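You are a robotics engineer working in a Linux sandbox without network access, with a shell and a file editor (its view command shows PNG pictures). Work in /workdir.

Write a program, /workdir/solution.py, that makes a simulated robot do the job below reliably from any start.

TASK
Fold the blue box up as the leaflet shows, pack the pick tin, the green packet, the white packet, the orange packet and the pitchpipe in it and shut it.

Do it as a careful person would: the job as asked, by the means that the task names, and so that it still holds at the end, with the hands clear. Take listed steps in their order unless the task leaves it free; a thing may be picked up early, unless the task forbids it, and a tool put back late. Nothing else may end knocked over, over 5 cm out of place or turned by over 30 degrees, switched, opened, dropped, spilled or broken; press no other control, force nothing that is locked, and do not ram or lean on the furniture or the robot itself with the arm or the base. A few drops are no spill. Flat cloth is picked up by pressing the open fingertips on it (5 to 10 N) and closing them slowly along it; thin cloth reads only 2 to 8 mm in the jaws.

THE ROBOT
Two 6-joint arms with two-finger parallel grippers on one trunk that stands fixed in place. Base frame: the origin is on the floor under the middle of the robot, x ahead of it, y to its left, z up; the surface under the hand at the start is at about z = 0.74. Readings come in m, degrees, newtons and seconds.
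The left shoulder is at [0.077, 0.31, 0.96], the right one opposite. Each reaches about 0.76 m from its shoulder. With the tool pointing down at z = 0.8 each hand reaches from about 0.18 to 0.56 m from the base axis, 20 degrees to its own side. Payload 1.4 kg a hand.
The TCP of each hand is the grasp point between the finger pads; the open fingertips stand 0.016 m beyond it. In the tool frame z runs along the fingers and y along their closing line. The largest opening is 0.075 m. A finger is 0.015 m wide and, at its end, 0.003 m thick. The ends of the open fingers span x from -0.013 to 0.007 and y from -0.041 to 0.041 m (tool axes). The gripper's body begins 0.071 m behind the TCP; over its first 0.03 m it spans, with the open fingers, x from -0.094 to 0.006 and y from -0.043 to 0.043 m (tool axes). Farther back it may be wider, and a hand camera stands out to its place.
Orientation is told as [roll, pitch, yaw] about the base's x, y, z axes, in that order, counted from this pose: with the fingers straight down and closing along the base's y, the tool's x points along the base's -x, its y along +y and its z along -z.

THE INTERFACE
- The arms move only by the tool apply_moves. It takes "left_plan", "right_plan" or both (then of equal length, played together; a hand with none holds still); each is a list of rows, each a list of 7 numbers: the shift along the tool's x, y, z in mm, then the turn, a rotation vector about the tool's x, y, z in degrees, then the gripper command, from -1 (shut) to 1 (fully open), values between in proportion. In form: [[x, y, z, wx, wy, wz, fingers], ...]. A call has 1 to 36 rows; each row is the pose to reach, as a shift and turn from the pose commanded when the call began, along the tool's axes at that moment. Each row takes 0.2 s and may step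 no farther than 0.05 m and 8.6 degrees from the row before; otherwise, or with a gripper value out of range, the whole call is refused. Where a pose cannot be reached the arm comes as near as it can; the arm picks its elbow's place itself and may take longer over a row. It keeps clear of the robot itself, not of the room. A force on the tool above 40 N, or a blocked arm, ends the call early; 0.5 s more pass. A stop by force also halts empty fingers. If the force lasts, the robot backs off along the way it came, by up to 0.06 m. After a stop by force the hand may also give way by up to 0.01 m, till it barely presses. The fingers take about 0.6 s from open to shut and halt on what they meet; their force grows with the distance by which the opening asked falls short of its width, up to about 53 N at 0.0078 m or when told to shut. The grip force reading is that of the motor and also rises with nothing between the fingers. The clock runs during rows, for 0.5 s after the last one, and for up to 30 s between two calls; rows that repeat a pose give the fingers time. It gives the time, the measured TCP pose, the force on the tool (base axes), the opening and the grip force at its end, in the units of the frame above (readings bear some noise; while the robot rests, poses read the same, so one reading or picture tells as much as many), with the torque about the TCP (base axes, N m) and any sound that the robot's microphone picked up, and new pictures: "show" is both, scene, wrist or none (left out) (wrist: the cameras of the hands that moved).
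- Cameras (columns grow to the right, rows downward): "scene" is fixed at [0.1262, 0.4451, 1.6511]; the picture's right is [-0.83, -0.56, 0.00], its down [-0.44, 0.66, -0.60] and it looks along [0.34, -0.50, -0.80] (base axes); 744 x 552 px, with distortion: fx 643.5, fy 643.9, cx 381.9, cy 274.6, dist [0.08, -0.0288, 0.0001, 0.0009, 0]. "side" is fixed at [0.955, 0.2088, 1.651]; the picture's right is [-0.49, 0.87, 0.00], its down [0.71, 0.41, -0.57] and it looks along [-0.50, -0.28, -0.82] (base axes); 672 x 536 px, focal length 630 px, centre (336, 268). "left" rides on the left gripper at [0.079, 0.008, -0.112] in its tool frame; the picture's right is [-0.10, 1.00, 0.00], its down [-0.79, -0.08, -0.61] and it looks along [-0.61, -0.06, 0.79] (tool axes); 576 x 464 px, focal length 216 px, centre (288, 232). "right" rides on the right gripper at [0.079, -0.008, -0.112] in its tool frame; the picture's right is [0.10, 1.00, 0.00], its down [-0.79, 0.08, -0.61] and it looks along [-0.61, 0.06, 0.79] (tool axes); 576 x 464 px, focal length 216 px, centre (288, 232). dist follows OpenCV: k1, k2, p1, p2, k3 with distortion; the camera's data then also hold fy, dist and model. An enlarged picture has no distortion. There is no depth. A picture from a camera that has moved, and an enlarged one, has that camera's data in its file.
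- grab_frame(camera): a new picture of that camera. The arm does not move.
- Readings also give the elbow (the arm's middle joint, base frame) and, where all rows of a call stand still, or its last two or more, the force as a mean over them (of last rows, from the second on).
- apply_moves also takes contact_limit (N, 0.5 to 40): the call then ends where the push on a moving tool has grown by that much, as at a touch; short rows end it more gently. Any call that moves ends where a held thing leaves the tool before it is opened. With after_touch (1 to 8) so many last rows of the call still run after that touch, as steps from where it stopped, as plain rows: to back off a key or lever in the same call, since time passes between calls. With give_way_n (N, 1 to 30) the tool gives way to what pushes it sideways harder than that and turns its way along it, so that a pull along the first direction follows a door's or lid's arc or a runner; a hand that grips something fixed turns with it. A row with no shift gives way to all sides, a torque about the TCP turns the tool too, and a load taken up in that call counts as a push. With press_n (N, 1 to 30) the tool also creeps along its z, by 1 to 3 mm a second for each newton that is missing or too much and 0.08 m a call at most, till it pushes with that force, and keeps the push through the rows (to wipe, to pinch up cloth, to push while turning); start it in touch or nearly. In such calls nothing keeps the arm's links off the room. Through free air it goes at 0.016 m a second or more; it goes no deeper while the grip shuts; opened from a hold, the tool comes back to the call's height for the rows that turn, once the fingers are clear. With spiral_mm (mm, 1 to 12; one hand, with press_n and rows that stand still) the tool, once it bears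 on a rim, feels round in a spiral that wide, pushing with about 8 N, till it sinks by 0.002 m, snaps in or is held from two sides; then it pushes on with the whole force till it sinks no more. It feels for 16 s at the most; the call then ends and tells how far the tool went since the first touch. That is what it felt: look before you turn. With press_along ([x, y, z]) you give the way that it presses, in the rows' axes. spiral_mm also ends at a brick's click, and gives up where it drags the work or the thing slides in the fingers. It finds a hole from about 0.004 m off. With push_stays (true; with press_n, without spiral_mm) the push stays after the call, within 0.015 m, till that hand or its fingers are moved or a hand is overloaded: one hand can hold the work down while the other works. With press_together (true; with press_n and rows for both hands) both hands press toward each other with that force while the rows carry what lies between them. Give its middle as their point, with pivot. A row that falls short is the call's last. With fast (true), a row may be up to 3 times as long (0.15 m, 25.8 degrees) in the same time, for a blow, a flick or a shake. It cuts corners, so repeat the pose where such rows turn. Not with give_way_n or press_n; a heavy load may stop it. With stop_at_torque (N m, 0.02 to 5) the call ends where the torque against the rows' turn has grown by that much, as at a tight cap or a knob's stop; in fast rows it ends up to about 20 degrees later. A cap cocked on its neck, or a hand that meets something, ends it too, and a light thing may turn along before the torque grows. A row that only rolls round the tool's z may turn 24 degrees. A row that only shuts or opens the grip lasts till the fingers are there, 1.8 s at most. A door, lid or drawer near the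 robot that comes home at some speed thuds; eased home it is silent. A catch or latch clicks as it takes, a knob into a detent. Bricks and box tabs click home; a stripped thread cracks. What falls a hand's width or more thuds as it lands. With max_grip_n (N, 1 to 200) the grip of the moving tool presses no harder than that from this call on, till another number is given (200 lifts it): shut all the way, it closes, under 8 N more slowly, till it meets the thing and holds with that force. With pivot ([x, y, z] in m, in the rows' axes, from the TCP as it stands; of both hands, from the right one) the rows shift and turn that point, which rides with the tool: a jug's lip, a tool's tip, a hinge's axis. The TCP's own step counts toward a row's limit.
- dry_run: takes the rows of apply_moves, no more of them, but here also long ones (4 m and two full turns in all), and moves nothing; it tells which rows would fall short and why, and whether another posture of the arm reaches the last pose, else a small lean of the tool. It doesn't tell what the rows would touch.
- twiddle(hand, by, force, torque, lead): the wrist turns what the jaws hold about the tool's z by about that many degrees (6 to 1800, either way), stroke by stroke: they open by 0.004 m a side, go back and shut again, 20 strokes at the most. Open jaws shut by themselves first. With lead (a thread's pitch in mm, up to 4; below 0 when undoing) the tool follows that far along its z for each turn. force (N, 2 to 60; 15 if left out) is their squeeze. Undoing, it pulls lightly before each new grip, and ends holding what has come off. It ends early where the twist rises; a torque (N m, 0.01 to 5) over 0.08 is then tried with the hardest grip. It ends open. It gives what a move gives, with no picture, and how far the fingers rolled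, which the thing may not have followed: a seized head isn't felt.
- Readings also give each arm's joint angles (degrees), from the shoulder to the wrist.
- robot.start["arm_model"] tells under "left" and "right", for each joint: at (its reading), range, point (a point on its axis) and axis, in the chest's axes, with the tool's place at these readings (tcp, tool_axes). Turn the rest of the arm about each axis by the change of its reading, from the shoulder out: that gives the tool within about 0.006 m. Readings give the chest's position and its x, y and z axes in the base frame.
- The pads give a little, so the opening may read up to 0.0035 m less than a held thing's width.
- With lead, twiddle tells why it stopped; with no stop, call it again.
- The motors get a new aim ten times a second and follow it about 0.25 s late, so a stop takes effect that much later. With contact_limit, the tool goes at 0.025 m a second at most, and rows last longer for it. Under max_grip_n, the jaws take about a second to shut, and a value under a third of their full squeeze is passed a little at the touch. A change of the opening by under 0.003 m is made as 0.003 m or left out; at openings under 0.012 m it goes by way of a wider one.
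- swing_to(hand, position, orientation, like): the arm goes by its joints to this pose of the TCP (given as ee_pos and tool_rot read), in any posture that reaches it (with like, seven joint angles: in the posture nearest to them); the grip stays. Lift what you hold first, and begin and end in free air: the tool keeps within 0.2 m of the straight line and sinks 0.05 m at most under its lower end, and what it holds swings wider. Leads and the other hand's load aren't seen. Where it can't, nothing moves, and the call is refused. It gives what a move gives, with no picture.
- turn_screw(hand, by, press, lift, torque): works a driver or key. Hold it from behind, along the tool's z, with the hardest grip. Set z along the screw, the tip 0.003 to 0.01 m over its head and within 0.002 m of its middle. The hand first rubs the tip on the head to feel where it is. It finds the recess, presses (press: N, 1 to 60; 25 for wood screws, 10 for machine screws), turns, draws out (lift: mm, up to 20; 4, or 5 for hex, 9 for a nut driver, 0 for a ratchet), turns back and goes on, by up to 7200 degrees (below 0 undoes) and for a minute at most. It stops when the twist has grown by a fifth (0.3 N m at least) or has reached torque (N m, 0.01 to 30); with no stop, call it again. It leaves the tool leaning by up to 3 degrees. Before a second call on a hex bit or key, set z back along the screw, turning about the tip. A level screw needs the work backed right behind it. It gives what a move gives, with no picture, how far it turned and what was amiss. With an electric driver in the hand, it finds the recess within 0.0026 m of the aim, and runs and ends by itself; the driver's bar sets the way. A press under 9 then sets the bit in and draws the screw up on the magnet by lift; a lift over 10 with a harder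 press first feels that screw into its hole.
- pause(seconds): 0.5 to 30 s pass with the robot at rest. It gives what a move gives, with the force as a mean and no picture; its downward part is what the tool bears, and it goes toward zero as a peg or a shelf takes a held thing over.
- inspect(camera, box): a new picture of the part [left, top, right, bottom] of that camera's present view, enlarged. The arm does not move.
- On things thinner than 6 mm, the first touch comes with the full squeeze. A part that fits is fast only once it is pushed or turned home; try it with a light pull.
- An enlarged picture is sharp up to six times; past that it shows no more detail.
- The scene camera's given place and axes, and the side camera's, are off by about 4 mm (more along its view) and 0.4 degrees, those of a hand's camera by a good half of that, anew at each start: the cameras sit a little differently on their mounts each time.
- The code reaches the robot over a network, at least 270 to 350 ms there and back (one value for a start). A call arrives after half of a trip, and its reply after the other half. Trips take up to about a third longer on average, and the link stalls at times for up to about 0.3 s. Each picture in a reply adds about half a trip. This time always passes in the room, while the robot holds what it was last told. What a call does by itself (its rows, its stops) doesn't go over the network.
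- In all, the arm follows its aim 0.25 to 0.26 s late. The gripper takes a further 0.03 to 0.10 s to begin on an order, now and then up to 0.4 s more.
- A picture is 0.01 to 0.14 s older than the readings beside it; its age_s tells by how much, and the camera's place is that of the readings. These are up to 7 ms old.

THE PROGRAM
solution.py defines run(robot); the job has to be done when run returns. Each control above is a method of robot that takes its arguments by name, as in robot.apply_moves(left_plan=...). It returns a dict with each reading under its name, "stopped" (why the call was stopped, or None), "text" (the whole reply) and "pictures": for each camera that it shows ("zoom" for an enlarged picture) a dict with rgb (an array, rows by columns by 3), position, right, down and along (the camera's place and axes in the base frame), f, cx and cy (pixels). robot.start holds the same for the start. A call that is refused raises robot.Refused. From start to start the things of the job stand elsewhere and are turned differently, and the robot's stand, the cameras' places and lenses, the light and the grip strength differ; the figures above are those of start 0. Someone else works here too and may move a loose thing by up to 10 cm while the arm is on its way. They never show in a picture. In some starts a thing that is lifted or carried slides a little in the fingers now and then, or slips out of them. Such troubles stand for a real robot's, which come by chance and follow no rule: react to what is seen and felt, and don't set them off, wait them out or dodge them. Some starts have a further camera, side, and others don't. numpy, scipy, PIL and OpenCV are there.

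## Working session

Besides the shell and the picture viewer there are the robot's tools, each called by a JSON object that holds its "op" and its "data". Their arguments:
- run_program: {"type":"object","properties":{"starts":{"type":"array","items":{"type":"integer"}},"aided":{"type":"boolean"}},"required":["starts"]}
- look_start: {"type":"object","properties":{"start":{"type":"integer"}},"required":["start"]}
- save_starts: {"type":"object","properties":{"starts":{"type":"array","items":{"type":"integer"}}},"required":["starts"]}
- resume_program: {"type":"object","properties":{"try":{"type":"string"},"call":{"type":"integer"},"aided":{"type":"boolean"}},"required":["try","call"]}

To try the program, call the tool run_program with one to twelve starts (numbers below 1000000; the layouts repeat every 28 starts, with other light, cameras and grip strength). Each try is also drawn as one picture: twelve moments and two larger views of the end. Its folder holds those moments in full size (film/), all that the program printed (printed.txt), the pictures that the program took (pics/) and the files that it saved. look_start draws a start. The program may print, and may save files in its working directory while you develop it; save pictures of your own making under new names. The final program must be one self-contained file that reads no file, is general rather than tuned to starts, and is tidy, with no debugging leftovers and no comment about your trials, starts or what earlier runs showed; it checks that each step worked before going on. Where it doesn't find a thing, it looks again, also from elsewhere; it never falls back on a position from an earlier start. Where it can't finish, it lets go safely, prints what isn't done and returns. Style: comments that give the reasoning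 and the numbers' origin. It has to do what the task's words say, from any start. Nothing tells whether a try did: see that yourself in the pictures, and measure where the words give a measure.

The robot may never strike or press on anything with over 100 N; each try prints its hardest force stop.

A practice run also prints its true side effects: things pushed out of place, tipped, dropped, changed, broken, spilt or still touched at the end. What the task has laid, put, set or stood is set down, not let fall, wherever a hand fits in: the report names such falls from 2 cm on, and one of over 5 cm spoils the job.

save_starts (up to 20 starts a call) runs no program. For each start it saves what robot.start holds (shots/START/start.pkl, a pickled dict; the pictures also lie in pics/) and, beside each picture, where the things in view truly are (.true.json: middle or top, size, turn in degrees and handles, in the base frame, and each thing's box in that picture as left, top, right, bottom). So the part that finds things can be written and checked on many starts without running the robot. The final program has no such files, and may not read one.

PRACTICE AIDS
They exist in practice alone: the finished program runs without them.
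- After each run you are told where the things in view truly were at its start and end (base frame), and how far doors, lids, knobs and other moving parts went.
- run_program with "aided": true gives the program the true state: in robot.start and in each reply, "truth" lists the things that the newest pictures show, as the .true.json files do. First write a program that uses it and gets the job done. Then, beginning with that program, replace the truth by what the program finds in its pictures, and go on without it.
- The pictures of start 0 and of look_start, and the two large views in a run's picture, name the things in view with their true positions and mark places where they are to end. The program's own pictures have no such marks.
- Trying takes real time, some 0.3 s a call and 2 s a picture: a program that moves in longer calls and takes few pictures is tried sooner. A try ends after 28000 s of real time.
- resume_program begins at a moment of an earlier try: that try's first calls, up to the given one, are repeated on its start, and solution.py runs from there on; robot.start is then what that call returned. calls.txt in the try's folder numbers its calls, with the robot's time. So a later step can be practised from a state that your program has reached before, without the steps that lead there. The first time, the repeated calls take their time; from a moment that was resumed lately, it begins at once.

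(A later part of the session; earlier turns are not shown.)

```bash
cd /workdir && cat src/60_job.py
```

```text
# --------------------------------------------------------------------------- the job

# Card springs back: a crease that is held for 3 s comes to rest at about 0.58 of the angle at
# which it was held. So each one is folded well beyond where it is to stay.
DWELL = 3.0
ON_FRONT = Tip((-68, 55, 51), (-33, 40), -80)  # the left hand on the front wall, out of the lid's way


def behind(panel, angles, x, y, lean, force=0.0, yaw=0.0):
    """Shut fingers that just touch a panel's outer face, with their ends over its point (x, y)."""
    t = panel_poses(angles)[panel]
    tip = Tip(on_panel(panel, angles, x, y, 0), lean, yaw)
    face = apply(inverse(t) @ tip.pose(np.eye(4)), np.vstack([FINE_FACE, FINE_FACE * [1, -1, 1]]) * MM)
    depth = face[inside(PANELS[panel].outline, face[:, :2]), 2].max() / MM
    return tip.but(place=tip.place - t[:3, 2] * depth, push=force * t[:3, 2])


class Job(Workplace):
    """The leaflet's steps. Places are in mm in the box's frame; the right hand does most work."""

    def lay_out(self):
        """Put the blank where both hands reach all of it, with its lid away from the robot."""
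        self.station = on_table(0.435, self.lane())
        self.until('lay the blank out', lambda: not self.misplaced(), self.settle)

    def lane(self):
        """The y at which the box is worked: between the table's middle, where there is most room,
        and 0.08 m to the right, where both hands reach best."""
        return (apply(self.table, [0.19, 0.355, 0])[1] - 0.08) / 2

    def prise(self, panel, edge, out, yaw=0, nod=0):
        """Raise a flat panel by some 13 degrees, enough for a finger to get under it.

        One fingertip stands on the table beyond the free edge, and the other on the card within
        the crease. They squeeze about as hard as the inner one's friction bears, and the edge
        clings to the outer one as the hand rocks inward."""
        out = np.array(out)
        outer = int(np.sign(rot_z(yaw)[:2, 1] @ out))

        def tip(finger, rock, z, width=74):  # the jaws' middle stays 38 mm within the edge
            place = edge + out * (finger * width / 2 - 38)
            return Tip((*place, z), (nod, 0) - rock * out, yaw, width, finger * outer)

        landing = tip(1, -7, 0).shifted(*9 * out, 0)
        self.approach(right=landing.shifted(0, 0, 65))
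        self.expect({panel: (13, 0, 40)})
        self.go(right=[landing.shifted(0, 0, 14)])
        self.go(step=8, right=[landing, landing.pressing(4), tip(1, -7, 0).pressing(4, -3 * out),
                               tip(0, -3.5, CARD / 2).pressing(15, -out)])
        self.hands.grip('right', 0, 15)
        width = self.hands.width('right')
        rock = 33 if width > 34 else 0  # else the finger has slid over the edge
        self.go(turn=4, dwell=2, right=[tip(-1, r, CARD, width).but(squeeze=True).pressing(18) for r in (0, rock)])
        self.hands.opening['right'] = self.hands.width('right')
        self.go(dwell=0.4, grip=200, right=[tip(0, rock, 36, 72)])
        self.go(right=[tip(0, rock / 2, 80, 72)])

    def hold(self, hand, tip, force):
        """Press the box down with a hand that is over the place."""
        self.go(**{hand: [tip.shifted(0, 0, 15)]})
        self.go(step=8, **{hand: [tip, tip.pressing(force)]})

    def sweep(self, panel, x, edge, nod, last_lean, furthest, hardest):
        """One hand presses the card to the table, and the other takes a side or a wing over, whose
        free edge (at y = ±edge in the blank) is off the table.

        That edge clings to a finger's flank and won't slide along it, so the tip follows an arc
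        that keeps the edge 10 mm up the flank. The crease's resistance grows with its angle."""
        hand = panel.split()[0]
        s, helper = SIGN[hand], OTHER[hand]

        def tip(angle, least=0):
            lean = np.interp(angle, (25, 45, 85, 135), (26 + 0.7 * rise, 26, 23, last_lean))
            below = 10 * math.sin(math.radians(min(90, lean + angle)))
            force = np.interp(angle, (0, furthest - 15, furthest), (0, 8.5, hardest))
            touch = behind(panel, {panel: angle}, x, s * (edge - below), (nod, s * lean), force)
            push = touch.push * [1, 0, 1] - [0, s * max(least, -s * touch.push[1]), 0]
            # Pushed along the table, a leaning finger would dig into it, so it lifts off early.
            x_, y, z = touch.place
            return touch.but(place=(x_, y, max(z, 5 if rise else 4) + 4 * (rise > 0) * (now + 5 < angle < 70)), push=push)

        # The wings are off the table while the lid is, which goes down once the finger is under one.
        # Both hands then push sideways, or the edge would slide down the flank and shove the box off.
        height = on_panel(PANELS[panel].parent, self.box.angles, x, 0, 0)[2]
        rise = min(height, 22) if height > 4 else 0
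        now, least = max(self.angle(panel), rise), 3.5 * (rise > 0)
        entry, holder = tip(now).shifted(0, s * 14, 0), Tip((x, -s * 12, CARD), (nod - 4, -s * 27))
        firm = holder.pressing(22, (0, s * least))
        touch = holder.shifted(0, 0, height) if rise else firm
        self.approach(**{hand: entry.shifted(0, s * 10, 75), helper: holder.shifted(0, 0, 80)})
        self.expect({panel: (0.58 * furthest, 0, 120)} | dict.fromkeys(carried_by(panel)[1:], (-15, -60, 10)))
        self.go(step=15, **{helper: [holder.shifted(0, 0, 40), holder.shifted(0, 0, height), touch],
                            hand: [entry.shifted(0, s * 8, 28)]})
        if rise:
            self.go(step=5, **{hand: [entry, tip(now, 1), tip(now + 5, least)], helper: [touch, touch, firm.but(push=(0, s * least, -3))]})
        angles = [*np.arange(now + 12, furthest - 20, 18), furthest - 15, furthest]
        self.go(step=8, dwell=DWELL, **{hand: [entry, tip(now)] * (not rise) + [tip(a, least) for a in angles],
                                        helper: [firm]})
        self.go(step=15, **{hand: [tip(furthest - 25).shifted(0, 0, 3), tip(furthest - 50).shifted(0, 0, 8),
                                   tip(80).shifted(0, s * 8, 20), tip(80).shifted(0, s * 20, 55)]})
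        self.go(step=15, **{helper: [holder, holder.shifted(0, 0, 30), holder.shifted(0, 0, 85)]})

    # ---- 2: the sides

    def raise_sides(self):
        """The sides have to rest nearly upright: else their ears stand too high, and jam under the
        inner wall. Beyond 135 degrees the ears meet the flat end walls and give way outward."""
        for side, s in SIGN.items():
            def attempt():
                self.until(f'prise up the {panel}', lambda: self.angle(panel) > 8,
                           lambda: self.prise(panel, (0, s * 133.2), (0, s), nod=-6 - 2 * s))
                self.sweep(panel, 0, 133.2, 0, 11, 149, 17)

            panel = side + ' side'
            self.until(f'fold the {panel}', lambda: self.angle(panel) > 70, attempt)

    # ---- 3: the ears

    def turn_ears(self):
        for side, (end, e) in itertools.product(HANDS, (('front', -1), ('back', 1))):
            panel = f'{side} {end} ear'
            self.until(f'fold the {panel} in', lambda: self.angle(panel) > 72,
                       lambda: self.turn_ear(panel, side, e))

    def turn_ear(self, panel, hand, e):
        """Take an ear round its crease (e: -1 in front, 1 behind) and squeeze it against its side,
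        while the other hand holds the floor down. The finger starts low and leans out, so that it
        tips the ear's end up; else that end digs into the floor."""
        s, helper = SIGN[hand], OTHER[hand]

        def tip(angle, z, lean, force=0.0, radius=44 if e < 0 else 41):
            c, n = math.cos(math.radians(angle)), math.sin(math.radians(angle))
            nod = 16 if e > 0 else np.clip(8 + angle / 3, 5, 26)
            return Tip((e * (68 + radius * c), s * (89 - radius * n), z), (-nod, s * lean),
                       push=(-e * force * n, -s * force * c, 0))

        now = min(self.angle(panel), 0)
        first, holder = tip(now - 22, 9, 30, radius=50), Tip((-35 if e < 0 else 0, -s * 28, CARD), (-5, -s * 26))
        self.approach(**{hand: first.shifted(0, s * 15, 60), helper: holder.shifted(0, 0, 70)})
        self.expect({panel: (88, -60, 120), hand + ' side': (80, 50, 95)})
        self.hold(helper, holder, 22)
        self.go(**{hand: [first]})
        self.go(step=10, dwell=DWELL, **{hand: [
            tip(now, 9, 30), tip(0, 9, 30), tip(20, 10, 30, 1.5), tip(40, 12, 30, 3), tip(60, 19, 24, 4),
            tip(80, 27, 16, 4), tip(100, 32, 8, 4), tip(118, 23, 0, 4), tip(135, 14, -2, 5, 38)]})
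        self.go(step=15, **{hand: [tip(115, 12, 0), tip(90, 11, 8), tip(65, 11, 12), tip(45, 12, 15),
                                   tip(45, 75, 15)]})
        if e > 0:  # the ears have pushed the side outward a little, so it is stood up again
            upright = behind(hand + ' side', {hand + ' side': 90}, 20, s * 124, (-12, s * 12), 3)
            self.go(step=15, dwell=1, **{hand: [upright.shifted(0, s * 25, 35), upright.shifted(0, s * 20, 0), upright]})
            self.go(step=15, **{hand: [upright.shifted(0, s * 18, 0), upright.shifted(0, s * 22, 40)]})
        self.go(**{helper: [holder.shifted(0, 0, 20), holder.shifted(0, 0, 70)]})

    # ---- 4 and 5: the front wall, and the inner wall rolled over it

    def build_front(self):
        """The front wall stays up only while the inner wall holds it, and the tabs click home."""
        self.hands.clicks = 0
        self.until('lock the front wall', lambda: self.angle('front') > 80 and self.hands.clicks > 0,
                   self.roll_front)
        self.box = self.box.folded({'top': 90, 'inner': 90})

    def roll_front(self):
        """The left hand pinches the left side upright and presses the box down, while the right one
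        brings up the front wall and rolls the inner wall over the ears."""
        slope, tipped = 90 - self.angle('left side'), turn_about(PANELS['floor'].point, (0, 1, 0), 5)
        for nod in range(-8, -24, -3):  # so far that the hand still reaches when it tips the box
            pinch = Tip((5, 86.5, 3), (nod, 0))
            if self.hands.posture('left', pinch.but(carry=tipped), self.box.frame) is not None:
                break
        slant = pinch.but(lean=(nod, slope), width=34).shifted(0, 1, 0)
        self.approach(left=slant.shifted(0, 65 * math.tan(math.radians(slope)), 65),
                      right=Tip((-175, -45, 100), (-8, 0), 90))
        self.go(left=[slant.shifted(0, 2, 10)])
        self.go(step=8, dwell=0.4, left=[pinch.but(width=16), pinch.but(width=10).pressing(4), pinch.pressing(4)])
        front, curl = self.angle('front'), self.angle('top') + self.angle('inner')
        self.expect({h + ' side': (90, 60, 95) for h in HANDS} | {'front': (90, 0, 100), 'inner': (98, 0, 110)})
        if front < 30 or curl < 50:
            self.lift_front(pinch, front, curl)
        else:  # it has sprung back from an earlier attempt; the inner finger passes high over the strip
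            start = self.outside(front, 36, -36, 72).shifted(-12, 0, 0)
            self.go(left=[pinch.pressing(14)], right=[start.shifted(-10, 0, 45), start])
            self.go(step=9, right=[self.outside(angle, 36, -36, 72) for angle in (front, (front + 90) / 2, 90)]
                    + [self.outside(88, *way) for way in ((36, -32, 58), (36, -8, 47), (27, 0, 36))])
        self.lock_front(pinch)

    @staticmethod
    def outside(front, height, nod, width):
        """Open jaws with the outer pad on the front wall, its end this far up that wall."""
        overhang = (48 - height) * max(0, math.tan(math.radians(nod + 90 - front)))
        return Tip(on_panel('front', {'front': front}, -71.5 - height, -50, 0.5 + overhang), (nod, -25), 90, width, 1)

    def lift_front(self, pinch, front, curl):
        """One finger carries the inner wall up and over, which brings the front wall after it. To let
        it under that wall's edge, the left hand first tips the box up a little."""
        def lifting(front, curl, nod, along=0.0):
            # The edge clings 10 mm up the finger's flank while the finger pushes along the card.
            # The strip's two creases give in about the ratio that the pictures show.
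            edge = on_panel('inner', {'front': front, 'top': 0.3 * curl, 'inner': 0.7 * curl}, -173.7, -45, 0)
            push = rot_vec((0, front + curl, 0)) @ [along, 0, 2 * (curl > 0)]
            return Tip(edge + rot_vec((0, nod, 0)) @ [-4, 0, -10], (nod, 0), 90, push=push)

        def carried(front, top, inner, nod, width, force):
            a = front + top + inner
            place = on_panel('inner', {'front': front, 'top': top, 'inner': inner}, -160, -50, 2.5)
            push = rot_vec((0, a, 0)) @ [0, 0, force]
            return Tip(place, (nod, max(-25, 15 - a / 5)), 90, width, -1, np.minimum(push, (np.inf, np.inf, 0)))

        height = on_panel('inner', self.box.angles, -173.7, -45, 0)[2]
        tilt = math.degrees(max(0, 20 - height) / 245)  # the edge lies 245 mm from the back crease
        front = max(front, 9 - curl / 2)
        entry = lifting(front, curl, -8).shifted(-10, 0, 0)
        self.go(step=15, left=[pinch.but(carry=turn_about(PANELS['floor'].point, (0, 1, 0), tilt))], right=[entry])
        self.go(step=7, right=[lifting(front, curl, -14, 2)])
        self.go(step=4, left=[pinch, pinch.pressing(14)], right=[lifting(front, curl, -14, 4)])
        self.go(step=7, right=[lifting(f, max(c, curl), nod, along) for f, c, nod, along in
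                               ((front - 3, 20, -14, 5), (15, 27, -17, 4), (28, 32, -20, 2), (42, 36, -20, 0))
                               if f > front - 4])
        # The three creases give one after the other. The jaws open early, since they lag, and then
        # the finger would slide toward the creases; the other finger comes down outside the wall.
        self.go(step=9, right=[carried(*way) for way in (
            (62, 10, 9, -20, 30, 2), (84, 8, 7, -20, 66, 3), (90, 20, 11, -18, 66, 6), (90, 42, 12, -14, 66, 6),
            (88, 62, 11, -9, 66, 6), (86, 80, 11, -5, 66, 7), (85, 94, 14, -5, 66, 8), (86, 97, 35, -3, 54, 7),
            (88, 97, 58, 0, 30, 3))])

    def lock_front(self, pinch):
        """Squeezed low down by a rising finger, the tabs scrape over the floor to its slots; the hand
        leans inward, or its pads would squash the wall's top. The left hand then presses that top's
        inner edge, which takes the tabs home at 20 to 25 N if the squeeze is a light one."""
        self.go(step=6, right=[self.outside(90, 18, 0, 22), self.outside(90, 6, 4, 28)])
        self.go(step=2, right=[self.outside(90, height, 4, width) for height, width in ((6, 24), (7, 20), (9, 16))])
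        astride = self.outside(90, 11, 4, 12.5).but(squeeze=True)
        for force in (12, 24):
            self.go(dwell=1.2, grip=force, right=[astride])
            if self.hands.width('right') < 10.5:  # three layers of card
                break
< truncated lines 239-289 >
...attempt():
            self.crease_back()
            self.fork_flap()

        self.until('fold the flap', lambda: self.angle('flap') > 40 and self.angle('back') < 20, attempt)

    def fork_flap(self):
        """The raised lid is taken between the open jaws, one finger behind the flap and one on the
        lid's face. They shut as they lay the lid back, which folds the flap and flattens the back
        wall again, so that the wings can be pressed against the table."""
        def fork(back, nod, width, inward=25, force=0, pull=0):
            a = math.radians(back)
            return Tip(on_panel('lid', {'back': back}, 251.5 - inward, -35, -CARD), (nod, -8), 90, width, 1,
                       (force * math.sin(a) - pull, 0, -force * math.cos(a)))

        def closing(back, nod, force=0):
            # The flap's end (38.4 mm from its crease) stays at the depth on the outer finger at
            # which it was caught, as it won't slide there.
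            slope = math.radians(back + nod)
            share = min(1, (depth - 25 * math.sin(slope)) / 38.4)
            return fork(back, nod, max(25, 38.4 * math.sqrt(1 - share ** 2) + 25 * math.cos(slope) - 4),
                        force=force, pull=4)

        holder = Tip((-18, 25, CARD), (-22, 4), -10, 60)
        self.approach(left=holder.shifted(0, 0, 80),
                      right=fork(self.angle('back'), -17, 72, 29).shifted(-12, 0, 45))
        self.hold('left', holder, 20)
        back = self.angle('back')
        depth = 63 * math.sin(math.radians(back - 17))
        self.expect({'back': (10, 0, 45), 'flap': (60, 0, 85)})
        self.go(right=[fork(back, -17, 72, 29)])
        self.go(step=8, right=[closing(back, -17)])
        self.go(step=8, right=[closing(0.7 * back + 3.6, -20, 1),
                               closing(0.4 * back + 7.2, -24, 2), closing(12, -31, 3)])
        self.go(step=8, dwell=DWELL, right=[fork(10, -34, 8, 8, 2, 7)])
        self.go(step=15, right=[fork(11, -28, 50, 15), fork(22, -25, 50, 15),
                                fork(22, -25, 50, 15).shifted(-20, 0, 50)])
        self.go(left=[holder.shifted(0, 0, 20), holder.shifted(0, 0, 60), holder.shifted(0, 60, 75)])

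    def fold_wings(self):
        def attempt():
            if on_panel(panel, self.box.angles, 192, SIGN[side] * 120.3, 0)[2] < 6:
                self.prise(panel, (192, SIGN[side] * 120.3), (0, SIGN[side]), nod=-24)
            else:
                self.sweep(panel, 188, 120.3, -26, 22, 160, 10)

        for side in HANDS:
            panel = side + ' wing'
            self.until(f'fold the {panel}', lambda: self.angle(panel) > 86, attempt)

    # ---- the things

    def pack(self):
        self.until('pack all five things', lambda: len(self.packed) == len(THINGS), self.pack_next, tries=20)

    def pack_next(self):
        """Pack the first thing that is still waiting, or lay it so that it can be."""
        for thing in (thing for thing in THINGS if thing not in self.packed):
            if thing not in self.places:
                self.locate(thing, 'right')
            try:
                if way := self.way_to_slot(thing, self.places[thing]):
                    self.carry(thing, *way)
                elif self.in_slot(thing, 14):
                    self.locate(thing, 'right')  # the fingers don't fit around it, so it may have to do
                elif not self.bring_near(thing):
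                    del self.places[thing]  # something else may have been taken for it
                    continue
            except Slipped:  # wherever it has fallen, it is taken up again and set down
                print(f'The {thing.name} slipped.')
                self.laid.discard(thing)
                self.let_go()
                return self.locate(thing, 'right')
            # One that lies in the box, but not quite clear of the wings or the flap, is laid once more.
            if self.in_slot(thing, 14 if thing in self.laid else 0):
                self.packed.add(thing)
            self.laid = self.laid | {thing} if self.in_box(thing) else self.laid - {thing}
            self.doubts.update({side + ' back ear': (55, 105) for side in HANDS})
            return None
        for thing in self.packed:  # perhaps one of these only seems to be in the way
            self.locate(thing, 'right')
        self.packed = {thing for thing in self.packed if self.in_slot(thing, 14)}
        raise Trouble('no hand can get at the rest')

    def in_slot(self, thing, slack):
        return self.in_box(thing, slack) and gap(self.places[thing], self.slot(thing))[0] < 0.016

    def bring_near(self, thing):
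        """Lay a thing beside the box, turned for its slot; failing that, take it half the way."""
        def packable(goal):  # even if the thing ends a little off it
            return all(self.way_to_slot(thing, goal @ pose(0.01 * off, rot_z(10 * off[0])))
                       for off in np.array([(0, 0, 0), (1, 1, 0), (-1, -1, 0)]))

        here, outlines = self.places[thing], self.box.outlines()
        side = np.sign(apply(inverse(self.box.frame), here[:3, 3])[1])
        beside = apply(self.box.frame, [0.02, side * 0.18, 0])
        goals = (on_table(*spot[:2], thing.slot[2] + turn) for spot in self.free_spots(thing, outlines, beside)
                 for turn in (0, 180, 35, 215, -35, 145))
        halfway = [spot for spot in self.free_spots(thing, outlines, (here[:3, 3] + beside) / 2)
                   if np.linalg.norm(spot - here[:3, 3]) > 0.03]
        return self.shift_thing(thing, filter(packable, goals)) or self.move_thing(thing, halfway)

    def slot(self, thing):
        """A thing's place on the floor, moved by up to 6 mm where a neighbour lies off its own."""
        def room(shift):
            low, high = nominal + shift - half, nominal + shift + half
            gaps = [(np.maximum(low - other[1], other[0] - high) - (0, 9)).max()  # 9 mm for a finger
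                    for other in map(self.extent, self.packed - {thing})]
            return min(6, *gaps, *(low - FREE_FLOOR[0]), *(FREE_FLOOR[1] - high)) - 0.1 * np.abs(shift).sum()

        nominal, half = np.array(thing.slot[:2]), (thing.footprint() @ rot_z(thing.slot[2])).max(0)[:2] / MM
        x, y = nominal + max(itertools.product(range(-6, 7, 2), repeat=2), key=room)
        return self.box.frame @ pose((x * MM, y * MM, CARD * MM))

    def way_to_slot(self, thing, frame):
        """How to take a thing from here to its slot, where the jaws close along y, or None."""
        turns = range(0, 360, 30) if thing.round else (thing.slot[2], thing.slot[2] + 180)
        turns, slot = [turn for turn in turns if abs(wrap(heading(frame) + turn)) < 110], self.slot(thing)
        for grip in self.grips(thing, frame, sorted(turns, key=lambda t: abs(wrap(heading(frame) + t))),
                               (-26, -18, -34, -9)):
            if lift := self.lift_for(thing, grip, slot):
                return grip, slot, lift
        return None

    # ---- 8: the lid

    def shut(self):
        def closure():
            return self.angle('back') + self.angle('lid')

        def attempt():
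            if 40 < closure() < 155:
                self.lay_lid_back()
            if closure() < 155:
                self.clear_back_wall()
            rest = np.clip(self.angle('flap'), 52, 68)
            if closure() < 155:
                self.swing_lid(rest)
            else:  # it stays so low only where the flap's end is caught on or behind the front wall
                self.approach(right=self.straddle(self.angle('lid'), 85).shifted(-8, 0, 45))
            try:
                if closure() < 170:
                    self.tuck_flap(rest)
                self.press_lid()
            finally:
                self.expect({'back': (88, 0, 95), 'flap': (88, 30, 115), 'lid': (92, 0, 95)})

        self.until('shut the lid', lambda: closure() > 176 and self.angle('back') > 80, attempt)

    def lay_lid_back(self):
        """A lid that has got away stands half open, and from there it would come down before the back
        wall is up. So it is pressed flat again."""
        way = [Tip(on_panel('lid', {name: share * self.angle(name) for name in ('back', 'lid')}, 200, -20, -CARD),
                   (-25 - 20 * share, -10), 90, finger=-1) for share in (1, 0.8, 0.6, 0.4, 0.2, 0.03)]
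        self.approach(left=ON_FRONT.shifted(0, 0, 30), right=way[0].shifted(-45, 0, 30))
        self.go(step=8, left=[ON_FRONT, ON_FRONT.pressing(12)])
        self.expect({'back': (8, 0, 60), 'lid': (5, 0, 60)})
        self.go(step=12, dwell=DWELL, right=[way[0].shifted(-12, 0, 0), *way])
        self.go(step=15, right=[way[-1].shifted(-10, 0, 40), way[-1].shifted(-30, 0, 100)])
        self.go(step=15, left=[ON_FRONT, ON_FRONT.shifted(0, 0, 30)])
        self.look()

    def clear_back_wall(self):
        """An ear that the packing has pushed out stays over the back wall and holds it down."""
        for side, s in SIGN.items():
            def push():
                start, end = (Tip((x, s * 58, z), (-4, -20), 90) for x, z in ((108, 16), (80, 10)))
                self.approach(left=ON_FRONT.shifted(0, 0, 30), right=start.shifted(0, 0, 50))
                self.go(step=10, left=[ON_FRONT, ON_FRONT.pressing(12)], right=[start.shifted(0, 0, 25), start])
                self.go(step=6, dwell=2, right=[end.but(push=(-2, 0, 0))])
                self.go(step=15, left=[ON_FRONT.pressing(12), ON_FRONT, ON_FRONT.shifted(0, 0, 30)],
                        right=[start, start.shifted(0, 0, 25), start.shifted(0, 0, 60)])
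                self.expect({ear: (90, 55, 105)})

            ear = side + ' back ear'
            self.until(f'push the {ear} in', lambda: self.angle(ear) > 83, push, tries=2)

    def swing_lid(self, rest):
        """The right hand hooks a finger behind the flap, which rests at this angle, and draws the lid over
        the box, while the left one holds the front wall down. The lid stays nearly in line with the back
        wall until that stands, so that the wings pass over the ears."""
        def hook(back, lid, bend, nod, force):
            # At first the flap's end lies on the finger's flank, and later the finger's end on the flap.
            # Only friction lifts the lid (1 N), so the finger presses against the flap's spring.
            angles = {'back': max(back, self.angle('back')), 'lid': lid, 'flap': rest + bend}
            slope = rot_vec((0, -max(sum(angles.values()), 90 - nod), 0))
            end = on_panel('flap', angles, 289.9, -34, 0)
            return Tip(end + slope @ [-22, 0, -4], (nod, -24), 90, push=slope @ [0, 0, force])

        way = [hook(*point) for point in (
            (0, 0, self.angle('flap') - rest, -24, 0), (0, 0, 16, -24, 3), (20, 2, 16, -24, 4),
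            (34, 4, 16, -24, 4), (50, 7, 16, -24, 4), (70, 11, 16, -24, 4), (86, 16, 16, -26, 4),
            (90, 30, 14, -28, 3), (90, 42, 12, -30, 2), (90, 52, 10, -32, 1), (90, 58, 8, -34, 0))]
        self.approach(left=ON_FRONT.shifted(0, 0, 30), right=way[0].shifted(6, 0, 50))
        self.go(step=8, left=[ON_FRONT, ON_FRONT.pressing(10)],
                right=[way[0].shifted(6, 0, 25), way[0].shifted(10, 0, 0)])
        self.expect({'back': (90, 0, 95), 'flap': (rest + 8, 45, 100), 'lid': (55, 0, 95)})
        self.go(step=15, right=way[:-1])
        self.go(step=15, left=[ON_FRONT, ON_FRONT.shifted(-5, 12, 8), ON_FRONT.shifted(-10, 70, 25)])
        self.go(step=8, right=way[-1:])
        self.look()
        if self.angle('back') < 75 or self.angle('lid') < 45:
            self.expect({'back': (50, 0, 95), 'lid': (30, 0, 95)})
            raise Trouble('the lid has not come along')

    @staticmethod
    def straddle(lid, flap, force=0):
        """Open jaws astride the corner of lid and flap, the front finger's end 22 mm down the flap. At a
        flap of 106 degrees the rear one just touches the lid, and keeps the push from opening it."""
        angles = {'back': 90, 'lid': lid, 'flap': flap}
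        return Tip(on_panel('flap', angles, 273.5, -19, 1), (min(32 - lid, -33), -24), 90, 29, 1,
                   force * panel_poses(angles)['flap'][:3, 2])

    @staticmethod
    def on_lid(lid, nod):
        """The rear finger's end on the lid, 22 mm from the flap."""
        return Tip(on_panel('lid', {'back': 90, 'lid': lid}, 229.5, -19, 1), (nod, -24), 90, 34, -1)

    def tuck_flap(self, rest):
        """Bend the flap so far that its end passes behind the front wall (98 degrees is the least), and
        lower it in. That takes 10 N, so the left hand stands behind the box as a stop."""
        def bend(further):  # the hand's camera holds the lid at 61 degrees meanwhile
            self.go(step=6, right=[self.straddle(now, rest).shifted(-further, -5, 1)])
            self.go(step=6, dwell=1, right=[self.straddle(max(now, lid), flap, force) for lid, flap, force in
                                            ((61, 85, 1), (64, 98, 2), (65, 106, 3), (65, 106, 10))])
            self.expect({'flap': (108, 55, 125), 'lid': (max(now, 67), 50, 85)})
            self.look()
            return self.angle('flap') > 98

        stop, now = Tip((86, 0, 0), (-9, 30), -4, 55, 1), max(61, self.angle('lid'))
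        self.travel(left=stop.shifted(15, 30, 60))
        self.go(left=[stop.shifted(10, 0, 20)])
        try:
            self.go(step=6, left=[stop.shifted(1, 0, 8), stop, stop.pressing(15)])
            if not (bend(5) or bend(10)):  # a finger too near the crease only lowers the lid
                raise Trouble('the flap has not bent')
            self.go(step=4, right=[self.straddle(lid, 106, 10) for lid in (70, 75, 79) if lid > min(now, 78)])
            self.go(step=4, right=[self.straddle(80, 100, 2), self.on_lid(82, -28).pressing(2)])
        finally:
            self.go(step=15, left=[stop.shifted(3, 0, 5), stop.shifted(10, 10, 20),
                                   stop.shifted(15, 60, 60), Tip((100, 130, 90), (-10, 20), 0, 50)])
        self.go(step=6, right=[self.on_lid(83, -8).pressing(2)])

    def press_lid(self):
        """The flap's spring against the inner wall keeps the lid where it is pressed to. The front finger
        is 2 mm higher than the rear one, and comes to rest on the front wall."""
        shut = self.on_lid(90, 4)
        self.go(step=6, dwell=DWELL, right=[self.on_lid(85, 0), shut.pressing(10)])
        self.go(step=15, right=[shut.shifted(0, 0, 10), shut.shifted(0, -30, 80), shut.shifted(-20, -40, 170)])

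    def steps(self):
        return [self.survey, self.lay_out, self.raise_sides, self.turn_ears, self.build_front,
                self.crease_back, self.fold_flap, self.fold_wings, self.pack, self.shut, self.travel_alone]


def run(robot):
    job = Job(robot)
    for step in job.steps():
        try:
            step()
        except Trouble as trouble:
            print(f'Not done: {trouble}.')
            job.let_go()
            return
    print('The box is folded, packed and shut.')
```

{"op": "resume_program", "data": {"try": "103_start120", "call": 323, "aided": true}}

```text
start 120: the program ran to its end; ended at 985 s after 211 calls; force stops 0; side effects: none; picture: runs/104_start120/film.png
truly, at the start (base frame, m): blue box middle [0.445, -0.22, 0.741], turned -75.0 degrees; pick tin middle [0.447, -0.022, 0.748], turned -144.0 degrees; blue box inside top [0.446, -0.22, 0.743], turned -75.0 degrees; green packet middle [0.557, 0.037, 0.749], turned 130.0 degrees; white packet middle [0.331, 0.101, 0.748], turned -179.0 degrees; orange packet middle [0.3, -0.411, 0.75], turned -69.0 degrees; pitchpipe middle [0.588, -0.419, 0.748], turned 169.0 degrees; hand brush middle [0.405, 0.285, 0.889], turned -88.0 degrees; sponge middle [0.402, 0.575, 0.866]; blue box right front ear middle [0.379, -0.352, 0.741], turned to -0.0 degrees (shut 90.0, open 0.0); sanding block middle [0.485, 0.575, 0.865], turned -84.0 degrees; blue box inner wall middle [0.301, -0.259, 0.741], turned to 0.0 degrees (shut 90.0, open 0.0); blue box wall top middle [0.327, -0.252, 0.741], turned to -0.0 degrees (shut 90.0, open 0.0); blue box front wall middle [0.353, -0.245, 0.741], turned to -0.0 degrees (shut 90.0, open 0.0); maple blank middle [0.574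, 0.47, 0.862], turned -90.0 degrees; blue box right side middle [0.474, -0.327, 0.741], turned to 0.0 degrees (shut 90.0, open 0.0)
truly, at the end (base frame, m): blue box middle [0.336, -0.138, 0.741], turned -95.0 degrees; blue box inside top [0.337, -0.138, 0.743], turned -95.0 degrees; blue box right lid wing middle [0.332, -0.22, 0.773], turned to 91.2 degrees (shut 90.0, open 0.0); blue box right side middle [0.328, -0.224, 0.765], turned to 89.3 degrees (shut 90.0, open 0.0); sponge middle [0.402, 0.575, 0.866]; blue box wall top middle [0.267, -0.132, 0.788], turned to 91.1 degrees (shut 90.0, open 0.0); blue box lid middle [0.343, -0.139, 0.791], turned to 90.9 degrees (shut 90.0, open 0.0); blue box lid flap middle [0.276, -0.133, 0.774], turned to 88.4 degrees (shut 90.0, open 0.0); blue box inner wall middle [0.271, -0.132, 0.765], turned to 88.0 degrees (shut 90.0, open 0.0); blue box front wall middle [0.264, -0.132, 0.765], turned to 89.4 degrees (shut 90.0, open 0.0); blue box back wall middle [0.408, -0.144, 0.765], turned to 87.2 degrees (shut 90.0, open 0.0); sanding block middle [0.485, 0.575, 0.865], turned -84.0 degrees; blue box left lid wing middle [0.346, -0.059, 0.773], turned to 98.4 degrees (shut 90.0, open 0.0); blue box left side middle [0.343, -0.051, 0.765], turned to 89.3 degrees (shut 90.0, open 0.0); hand brush middle [0.405, 0.285, 0.889], turned -88.0 degrees
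truly, parts that move: blue box right front ear turns from 90 (shut) to 0 (open) degrees: -0 at the start, -28.4 to 154.7 on the way, 89.6 at the end; blue box inner wall turns from 90 (shut) to 0 (open) degrees: 0 at the start, 0 to 111 on the way, 88 at the end; blue box wall top turns from 90 (shut) to 0 (open) degrees: -0 at the start, -0 to 93.9 on the way, 91.1 at the end; blue box front wall turns from 90 (shut) to 0 (open) degrees: -0 at the start, -0 to 90.6 on the way, 89.4 at the end; blue box right side turns from 90 (shut) to 0 (open) degrees: 0 at the start, 0 to 147 on the way, 89.3 at the end; blue box right back ear turns from 90 (shut) to 0 (open) degrees: 0 at the start, -28.4 to 159.1 on the way, 90.1 at the end; blue box left front ear turns from 90 (shut) to 0 (open) degrees: -0 at the start, -42.1 to 160.4 on the way, 89.6 at the end; blue box left side turns from 90 (shut) to 0 (open) degrees: 0 at the start, -0.1 to 150.3 on the way, 89.3 at the end
done
```

```bash
cd /workdir && cat src/90_dev.py; sed -n 236,292p src/60_job.py
```

```text
# ---- dev only
import pickle,time,os,sys,glob,traceback
np.set_printoptions(suppress=True,linewidth=200,precision=1); cv2.setNumThreads(1)
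NOSIDE=lambda k:k%2; STOP=None; CHEAT=False; ZOOM=True
TRUE={'left side':'left side','right side':'right side','left front ear':'left front ear','right front ear':'right front ear','left back ear':'left back ear','right back ear':'right back ear','front wall':'front','wall top':'top','inner wall':'inner','back wall':'back','lid':'lid','lid flap':'flap','left lid wing':'left wing','right lid wing':'right wing'}
def ab(n): return ''.join(w[0] for w in n.split()) if ' ' in n else n
def caller():
    f=sys._getframe(2); skip=('go','play','travel','travel_alone','approach','<lambda>','hold','bear','grip','dplay','dlook','g','look','attempt','views','view','<listcomp>')
    while f.f_code.co_name in skip: f=f.f_back
    return f'{f.f_code.co_name}:{f.f_lineno}'
class Tap:
    def __init__(s,robot): s.r=robot; s.start=dict(robot.start); s.Refused=robot.Refused; s.n=0; s.seen={}; s.truth={}; s.pics=[]; s.job=None; s.take(robot.start)
    def take(s,r):
        ch=''
        for t in r.get('truth',[]):
            s.truth[t['name']]=t
            if 'now' in t and t['name'][9:] in TRUE:
                k=TRUE[t['name'][9:]]
                if abs(t['now']-s.seen.get(k,0))>=1.5: ch+=f" {ab(k)}:{t['now']:.0f}"; s.seen[k]=t['now']
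        return ch
    def box(s):
        b=s.truth.get('blue box'); return b and on_table(*b['centre'][:2],b['yaw']+90)
    def __getattr__(s,k):
        f=getattr(s.r,k)
        def g(**kw):
            r=f(**kw); s.n+=1; ch=s.take(r); J=s.job
            if k=='grab_frame': s.pics.append((kw['camera'],{**J.hands.reply,**r}))
            elif k=='swing_to': LOG.write(f">> {s.n} RESYNC {kw['hand']} {caller()}\n")
            elif k=='apply_moves' and J.box is not None:
                o=''; H=J.hands; H.reply=r; B=J.box.frame
                for h in HANDS:
                    p=(inverse(B)@H.tip(h))[:3,3]*1000
                    if p[2]<125 and (h+'_plan' in kw or ch): o+=f" {h[0]}({p[0]:.0f},{p[1]:.0f},{p[2]:.0f})w{H.width(h):.0f}F{tuple(int(round(x)) for x in B[:3,:3].T@r[h+'_ft_force'])}".replace(', ',',')
                if s.box() is not None:
                    b=s.truth['blue box']; c=apply(inverse(B),b['centre'])*1000-s.bias; o+=f" box({c[0]:.0f},{c[1]:.0f},{c[2]:.0f}){wrap(b['yaw']+90-heading(B)):.0f}/{b.get('tilt')}"
                x=' '.join(l[:100] for l in r['text'].split('\n') if 'heard' in l or 'stopped' in l or 'reach' in l)
                LOG.write(f"{s.n} {caller()}{o}{ch} {x}\n"); LOG.flush()
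            return r
        return g
    bias=np.zeros(3)
def small(r):
    r=dict(r); r['pictures']={c:{**p,'rgb':cv2.imencode('.png',np.asarray(p['rgb']))[1]} for c,p in r['pictures'].items()}; r.pop('arm_model',0); return r
def dump(J,tag,**more):
    T=J.hands.robot; T.k=getattr(T,'_k',0) if '_k' in T.__dict__ else 0; T._k=T.k+1
    pickle.dump(dict(tag=tag,pics=[(c,small(r)) for c,r in T.pics],mount=J.eyes.errors,cov=J.eyes.covariance,offset=J.hands.offset,truth=dict(T.truth),seen=dict(T.seen),model=MODEL,**more),open(f'look{T.n:03d}.pkl','wb')); T.pics=[]
class DevJob(Job):
    def look(s,step_back=False):
        T=s.hands.robot; T.pics=[]; prior=(s.box.frame,dict(s.box.angles)); doubts=dict(s.doubts); tag=caller(); t0=time.process_time(); views=[]
        ok=False; v0=s.eyes.views
        def keep(h):
            views[:]=v0(h); return list(views)
        s.eyes.views=keep
        try: r=super().look(step_back); ok=True; return r
        finally:
            s.eyes.views=v0; views=views if ok else []
            o=f'{T.n} LOOK {tag} {len(T.pics)}p {time.process_time()-t0:.1f}s {"/".join(str(int(x)) for x in agreement(views,s.box)) if views else "FAILED"}'
            if T.box() is not None:
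                e=inverse(s.box.frame)@T.box(); o+=f' e({e[0,3]*1000-T.bias[0]:.0f},{e[1,3]*1000-T.bias[1]:.0f}){heading(e):.1f}'
            if s.station is not None: e=inverse(s.station)@s.box.frame; o+=f' s({e[0,3]*1000:.0f},{e[1,3]*1000:.0f}){heading(e):.0f}'
            o+=''.join(f' {ab(k)}:{s.angle(k):.0f}'+(f'({T.seen.get(k,0):.0f})' if T.truth else '') for k in PANELS if k in doubts or (T.truth and abs(s.angle(k)-T.seen.get(k,0))>6))
            LOG.write(o+'\n'); LOG.flush(); dump(s,tag,prior=prior,doubts=doubts,result=(s.box.frame,dict(s.box.angles)))
            if CHEAT and T.truth: s.box=s.box.folded({k:T.seen[k] for k in doubts if k in T.seen})
    def has_moved(s,thing,views):
        a=s.places[thing]; r=super().has_moved(thing,views)
        if s.places[thing] is not a: LOG.write(f'>> refound {gap(a,s.places[thing])[0]*1000:.0f}{s.errors([thing])}\n')
        return r
    def errors(s,things):
        T=s.hands.robot; o=''
        for th in things:
            t=T.truth.get(th.name); f=s.places.get(th)
            if f is None: o+=f' {th.name[:5]}:--'
            elif t: e=(np.array(t['centre'])-f[:3,3]-s.box.frame[:3,:3]@T.bias/1000)*1000; o+=f" {th.name[:5]}:({e[0]:.0f},{e[1]:.0f}){0 if th.round else wrap(heading(f)-t['yaw'],180):.0f}"
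        return o
    def locate(s,thing,hand,**k):
        T=s.hands.robot; T.pics=[]; tag=caller(); old=s.places.get(thing)
        try: super().locate(thing,hand,**k)
        finally:
            LOG.write(f"{T.n} LOCATE {tag} {len(T.pics)}p{s.errors([thing])} moved {0 if old is None or thing not in s.places else gap(old,s.places[thing])[0]*1000:.0f}\n"); dump(s,tag,thing=thing.name,old=old,table=s.table,result=(s.box.frame,dict(s.box.angles)))
    def survey(s):
        T=s.hands.robot
        try: super().survey()
        finally:
            if T.box() is not None and s.box: e=inverse(s.box.frame)@T.box(); T.bias=np.r_[e[:2,3]*1000,0]
            LOG.write(f'SURVEY table {s.table[:2,3]*1000} {heading(s.table):.1f} box {s.box.frame[:2,3]*1000} {heading(s.box.frame):.0f} bias {T.bias[:2]}{s.errors(THINGS)} off {s.hands.offset} m {[s.eyes.errors[h][:3] for h in HANDS]}\n'.replace('array',''))
    def tour(s):
        v=super().tour(); dump(s,'survey',table=s.table,result=(s.box.frame,{})); return v
def state(J):
    T=J.hands.robot
    return dict(aim=J.hands.aim,opening=J.hands.opening,errors=J.eyes.errors,cov=J.eyes.covariance,fixed=J.eyes.fixed,table=J.table,box=(J.box.frame,J.box.angles),station=J.station,doubts=J.doubts,
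        places={t.name:f for t,f in J.places.items()},packed=[t.name for t in J.packed],parked=J.parked['right'].place,seen=T.seen,truth=T.truth,bias=T.bias,n=T.n,model=MODEL,clock=J.hands.reply['clock'],ee=J.hands.reply['right_ee_pos'])
def run(robot):
    global LOG,MODEL
    LOG=open('log.txt','w'); T=Tap(robot); first=0; S=None
    if robot.start['clock']>1:
        for f in sorted(glob.glob('/workdir/runs/*/state_*.pkl'))[::-1]:
            if abs(float(f.split('_')[-1][:-4])-robot.start['clock'])<8:
                S=pickle.load(open(f,'rb'))
                if np.abs(np.array(S['ee'])-robot.start['right_ee_pos']).max()<.003: break
                S=None
        T.start.update({k:v for k,v in S['model'].items() if k not in T.start}); T.start.setdefault('pictures',{})
    MODEL={k:T.start[k] for k in('arm_model','chest position','chest axes')}
    J=T.job=DevJob(T)
    if not S and NOSIDE(round(robot.start['right_ee_pos'][0]*1e4)): J.eyes.fixed=['scene']; J.eyes.forget(); LOG.write('>> NOSIDE\n')
    if S:
        H=J.hands; H.aim,H.opening=S['aim'],S['opening']; J.eyes.errors,J.eyes.covariance,J.eyes.fixed=S['errors'],S['cov'],S['fixed']; H.offset={h:J.eyes.errors[h,'joints'] for h in HANDS}; J.table,J.station,J.doubts=S['table'],S['station'],S['doubts']; J.box=Box(*S['box'])
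        N={t.name:t for t in THINGS}; J.places={N[k]:f for k,f in S['places'].items()}; J.packed={N[k] for k in S['packed']}; J.laid=set(J.packed); J.parked['right']=J.parked['right'].but(place=S.get('parked',(260,-270,1000))); T.seen,T.truth,T.bias,T.n=S['seen'],S['truth'],S['bias'],S['n']; first=S['next']
    say=lambda *a:(LOG.write('>> '+' '.join(map(str,a))+'\n'),LOG.flush())
    globals()['print']=say; t0=time.time(); res='done'
    for k,step in list(enumerate(J.steps()))[first:]:
        try: step()
        except Trouble as e: res=f'NOT DONE {step.__name__}: {e}'; say(res); J.let_go(); break
        except Exception: res='CRASH '+step.__name__; say(res,traceback.format_exc()); break
        say('END',step.__name__,'call',T.n,f"t={J.hands.reply['clock']:.0f} real={time.time()-t0:.0f} cpu={time.process_time():.0f}")
        pickle.dump({**state(J),'next':k+1},open(f"state_{T.n}_{J.hands.reply['clock']:.2f}.pkl",'wb'))
        if step.__name__==STOP: break
    sys.stdout.write(res+'\n')
            self.go(dwell=1.2, grip=force, right=[astride])
            if self.hands.width('right') < 10.5:  # three layers of card
                break
        if self.hands.width('right') > 15:
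            raise Trouble('the inner wall has not come down')
        free, top = pinch.but(width=30), Tip((-66, 47, 50), (6, 30))
        self.go(left=[free.shifted(0, 0, 1), free.shifted(0, 0, 65), top.shifted(20, 20, 25), top.shifted(0, 0, 9)])
        self.go(step=4, dwell=1.2, left=[top, top.pressing(25)])
        self.hands.grip('right', 20)
        astride = Tip((-68.5, -50, 10), (0, -25), 90, 40)
        self.go(dwell=1, right=[astride, astride.shifted(0, -20, 70)])
        self.go(left=[top.shifted(0, 0, 8), top.shifted(0, 40, 45)])

    # ---- 6 and 7: the back wall, the flap and the wings

    def crease_back(self):
        self.until('crease the back wall', lambda: self.angle('back') > 28 and self.angle('floor') < 8,
                   self.roll_tray)

    def roll_tray(self):
        """The back wall lies flat between the floor and the lid, out of any finger's reach. So the
        tray is taken by its right side and stood on that wall, which makes the same fold. It is
        then put down nearer to the robot, where the hands reach the lid."""
        def about_crease(tilt, back=0.0, lift=1.0):
            return pose((-back * MM, 0, lift * MM)) @ turn_about(PANELS['floor'].point, (0, 1, 0), tilt)

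        tilt = self.angle('floor') if self.angle('floor') > 8 else 0.0
        pinch = Tip((22, -86.5, 13), (-50, 0), carry=about_crease(tilt, lift=0))
        self.approach(right=pinch.but(width=30).shifted(0, 0, 70))
        self.go(right=[pinch.but(width=30).shifted(0, 0, 4)])
        self.go(step=8, dwell=0.4, right=[pinch.but(width=16), pinch.but(width=8), pinch])

        edge = apply(self.table, [0, 0.355, 0])[0]
        self.station = on_table(max(0.35, edge + 0.08), self.lane() - 0.005, -5)
        # Upright, the hand leans 40 degrees outward and reaches only to x = 0.32, so the tray slides
        # toward the robot as it rolls; its crease stays 25 mm or more within the table's edge.
        slide = (self.station[0, 3] + 0.0715 - max(0.31, edge + 0.025)) / MM
        self.box = Box(self.station, self.box.angles)
        self.expect({'floor': (0, 0, 60), 'back': (38, 0, 60)})

        def rolled(tilt, lift=1.0):
            return pinch.but(carry=about_crease(tilt, slide * max(0, tilt - 8) / 82, lift))

        self.go(step=20, holding=True, right=[rolled(max(tilt, 8), 3)])
        self.go(step=15, turn=6, dwell=DWELL, holding=True,
                right=[rolled(t) for t in (20, 30, 45, 60, 75, 90) if t > tilt])
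        self.go(step=15, turn=6, holding=True,
                right=[rolled(75), rolled(60, 2), rolled(45, 3), rolled(20, 3), rolled(0, 2), rolled(0, 0)])
        free = pinch.but(width=24, carry=pose())
        self.go(right=[free, free.but(lean=(-35, 0)).shifted(0, 0, 20),
                       free.but(lean=(-20, 0)).shifted(0, 0, 70)])

    def fold_flap(self):
        def attempt():
            self.crease_back()
            self.fork_flap()
```

```bash
cd /workdir && grep -n -E "rake|LOCATE|>>" runs/104_start120/log.txt | cut -c1-200 | head -70
```

```text
2:327 LOCATE carry:1385 3p pick :(6,-8)1 moved 68
4:331 rake:1471 l(59,224,67)w0F(4,-3,-1) box(1,0,1)-1/0 
5:334 LOCATE rake:1472 3p pick :(6,-4)1 moved 4
6:335 rake:1477 l(60,223,35)w0F(-1,2,2) box(1,0,1)-1/0 
7:336 rake:1478 l(57,260,32)w0F(3,-3,-2) box(1,0,1)-1/0 
8:337 rake:1479 l(57,260,18)w0F(-3,1,10) box(1,0,1)-1/0 
9:338 rake:1481 l(62,226,67)w0F(3,-1,-2) box(1,0,1)-1/0 
10:341 LOCATE rake:1482 3p pick :(7,-5)1 moved 11
14:349 LOCATE carry:1385 3p pick :(3,1)1 moved 7
23:360 LOCATE carry:1412 3p pick :(8,1)-3 moved 4
27:368 LOCATE carry:1385 3p pick :(4,-1)-3 moved 4
37:380 LOCATE carry:1412 3p pick :(-1,-2)3 moved 4
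40:387 LOCATE carry:1385 3p green:(9,-7)2 moved 4
49:398 LOCATE carry:1412 3p green:(9,-5)2 moved 7
52:405 LOCATE carry:1385 3p green:(7,1)2 moved 6
62:417 LOCATE carry:1412 3p green:(3,-0)2 moved 3
67:426 LOCATE carry:1385 3p white:(5,1)-1 moved 0
76:437 LOCATE carry:1412 3p white:(4,-1)0 moved 2
80:445 LOCATE carry:1385 3p white:(6,-5)0 moved 4
90:457 LOCATE carry:1412 3p white:(1,0)2 moved 0
95:466 LOCATE carry:1385 3p orang:(-6,1)-3 moved 4
105:478 LOCATE carry:1412 3p orang:(-1,-1)4 moved 3
108:485 LOCATE carry:1385 3p pitch:(-8,-5)0 moved 6
118:497 LOCATE carry:1412 3p pitch:(1,-1)0 moved 6
120:>> END pack call 500 t=898 real=310 cpu=28
142:>> END shut call 533 t=972 real=410 cpu=37
144:>> END travel_alone call 534 t=984 real=416 cpu=37
```

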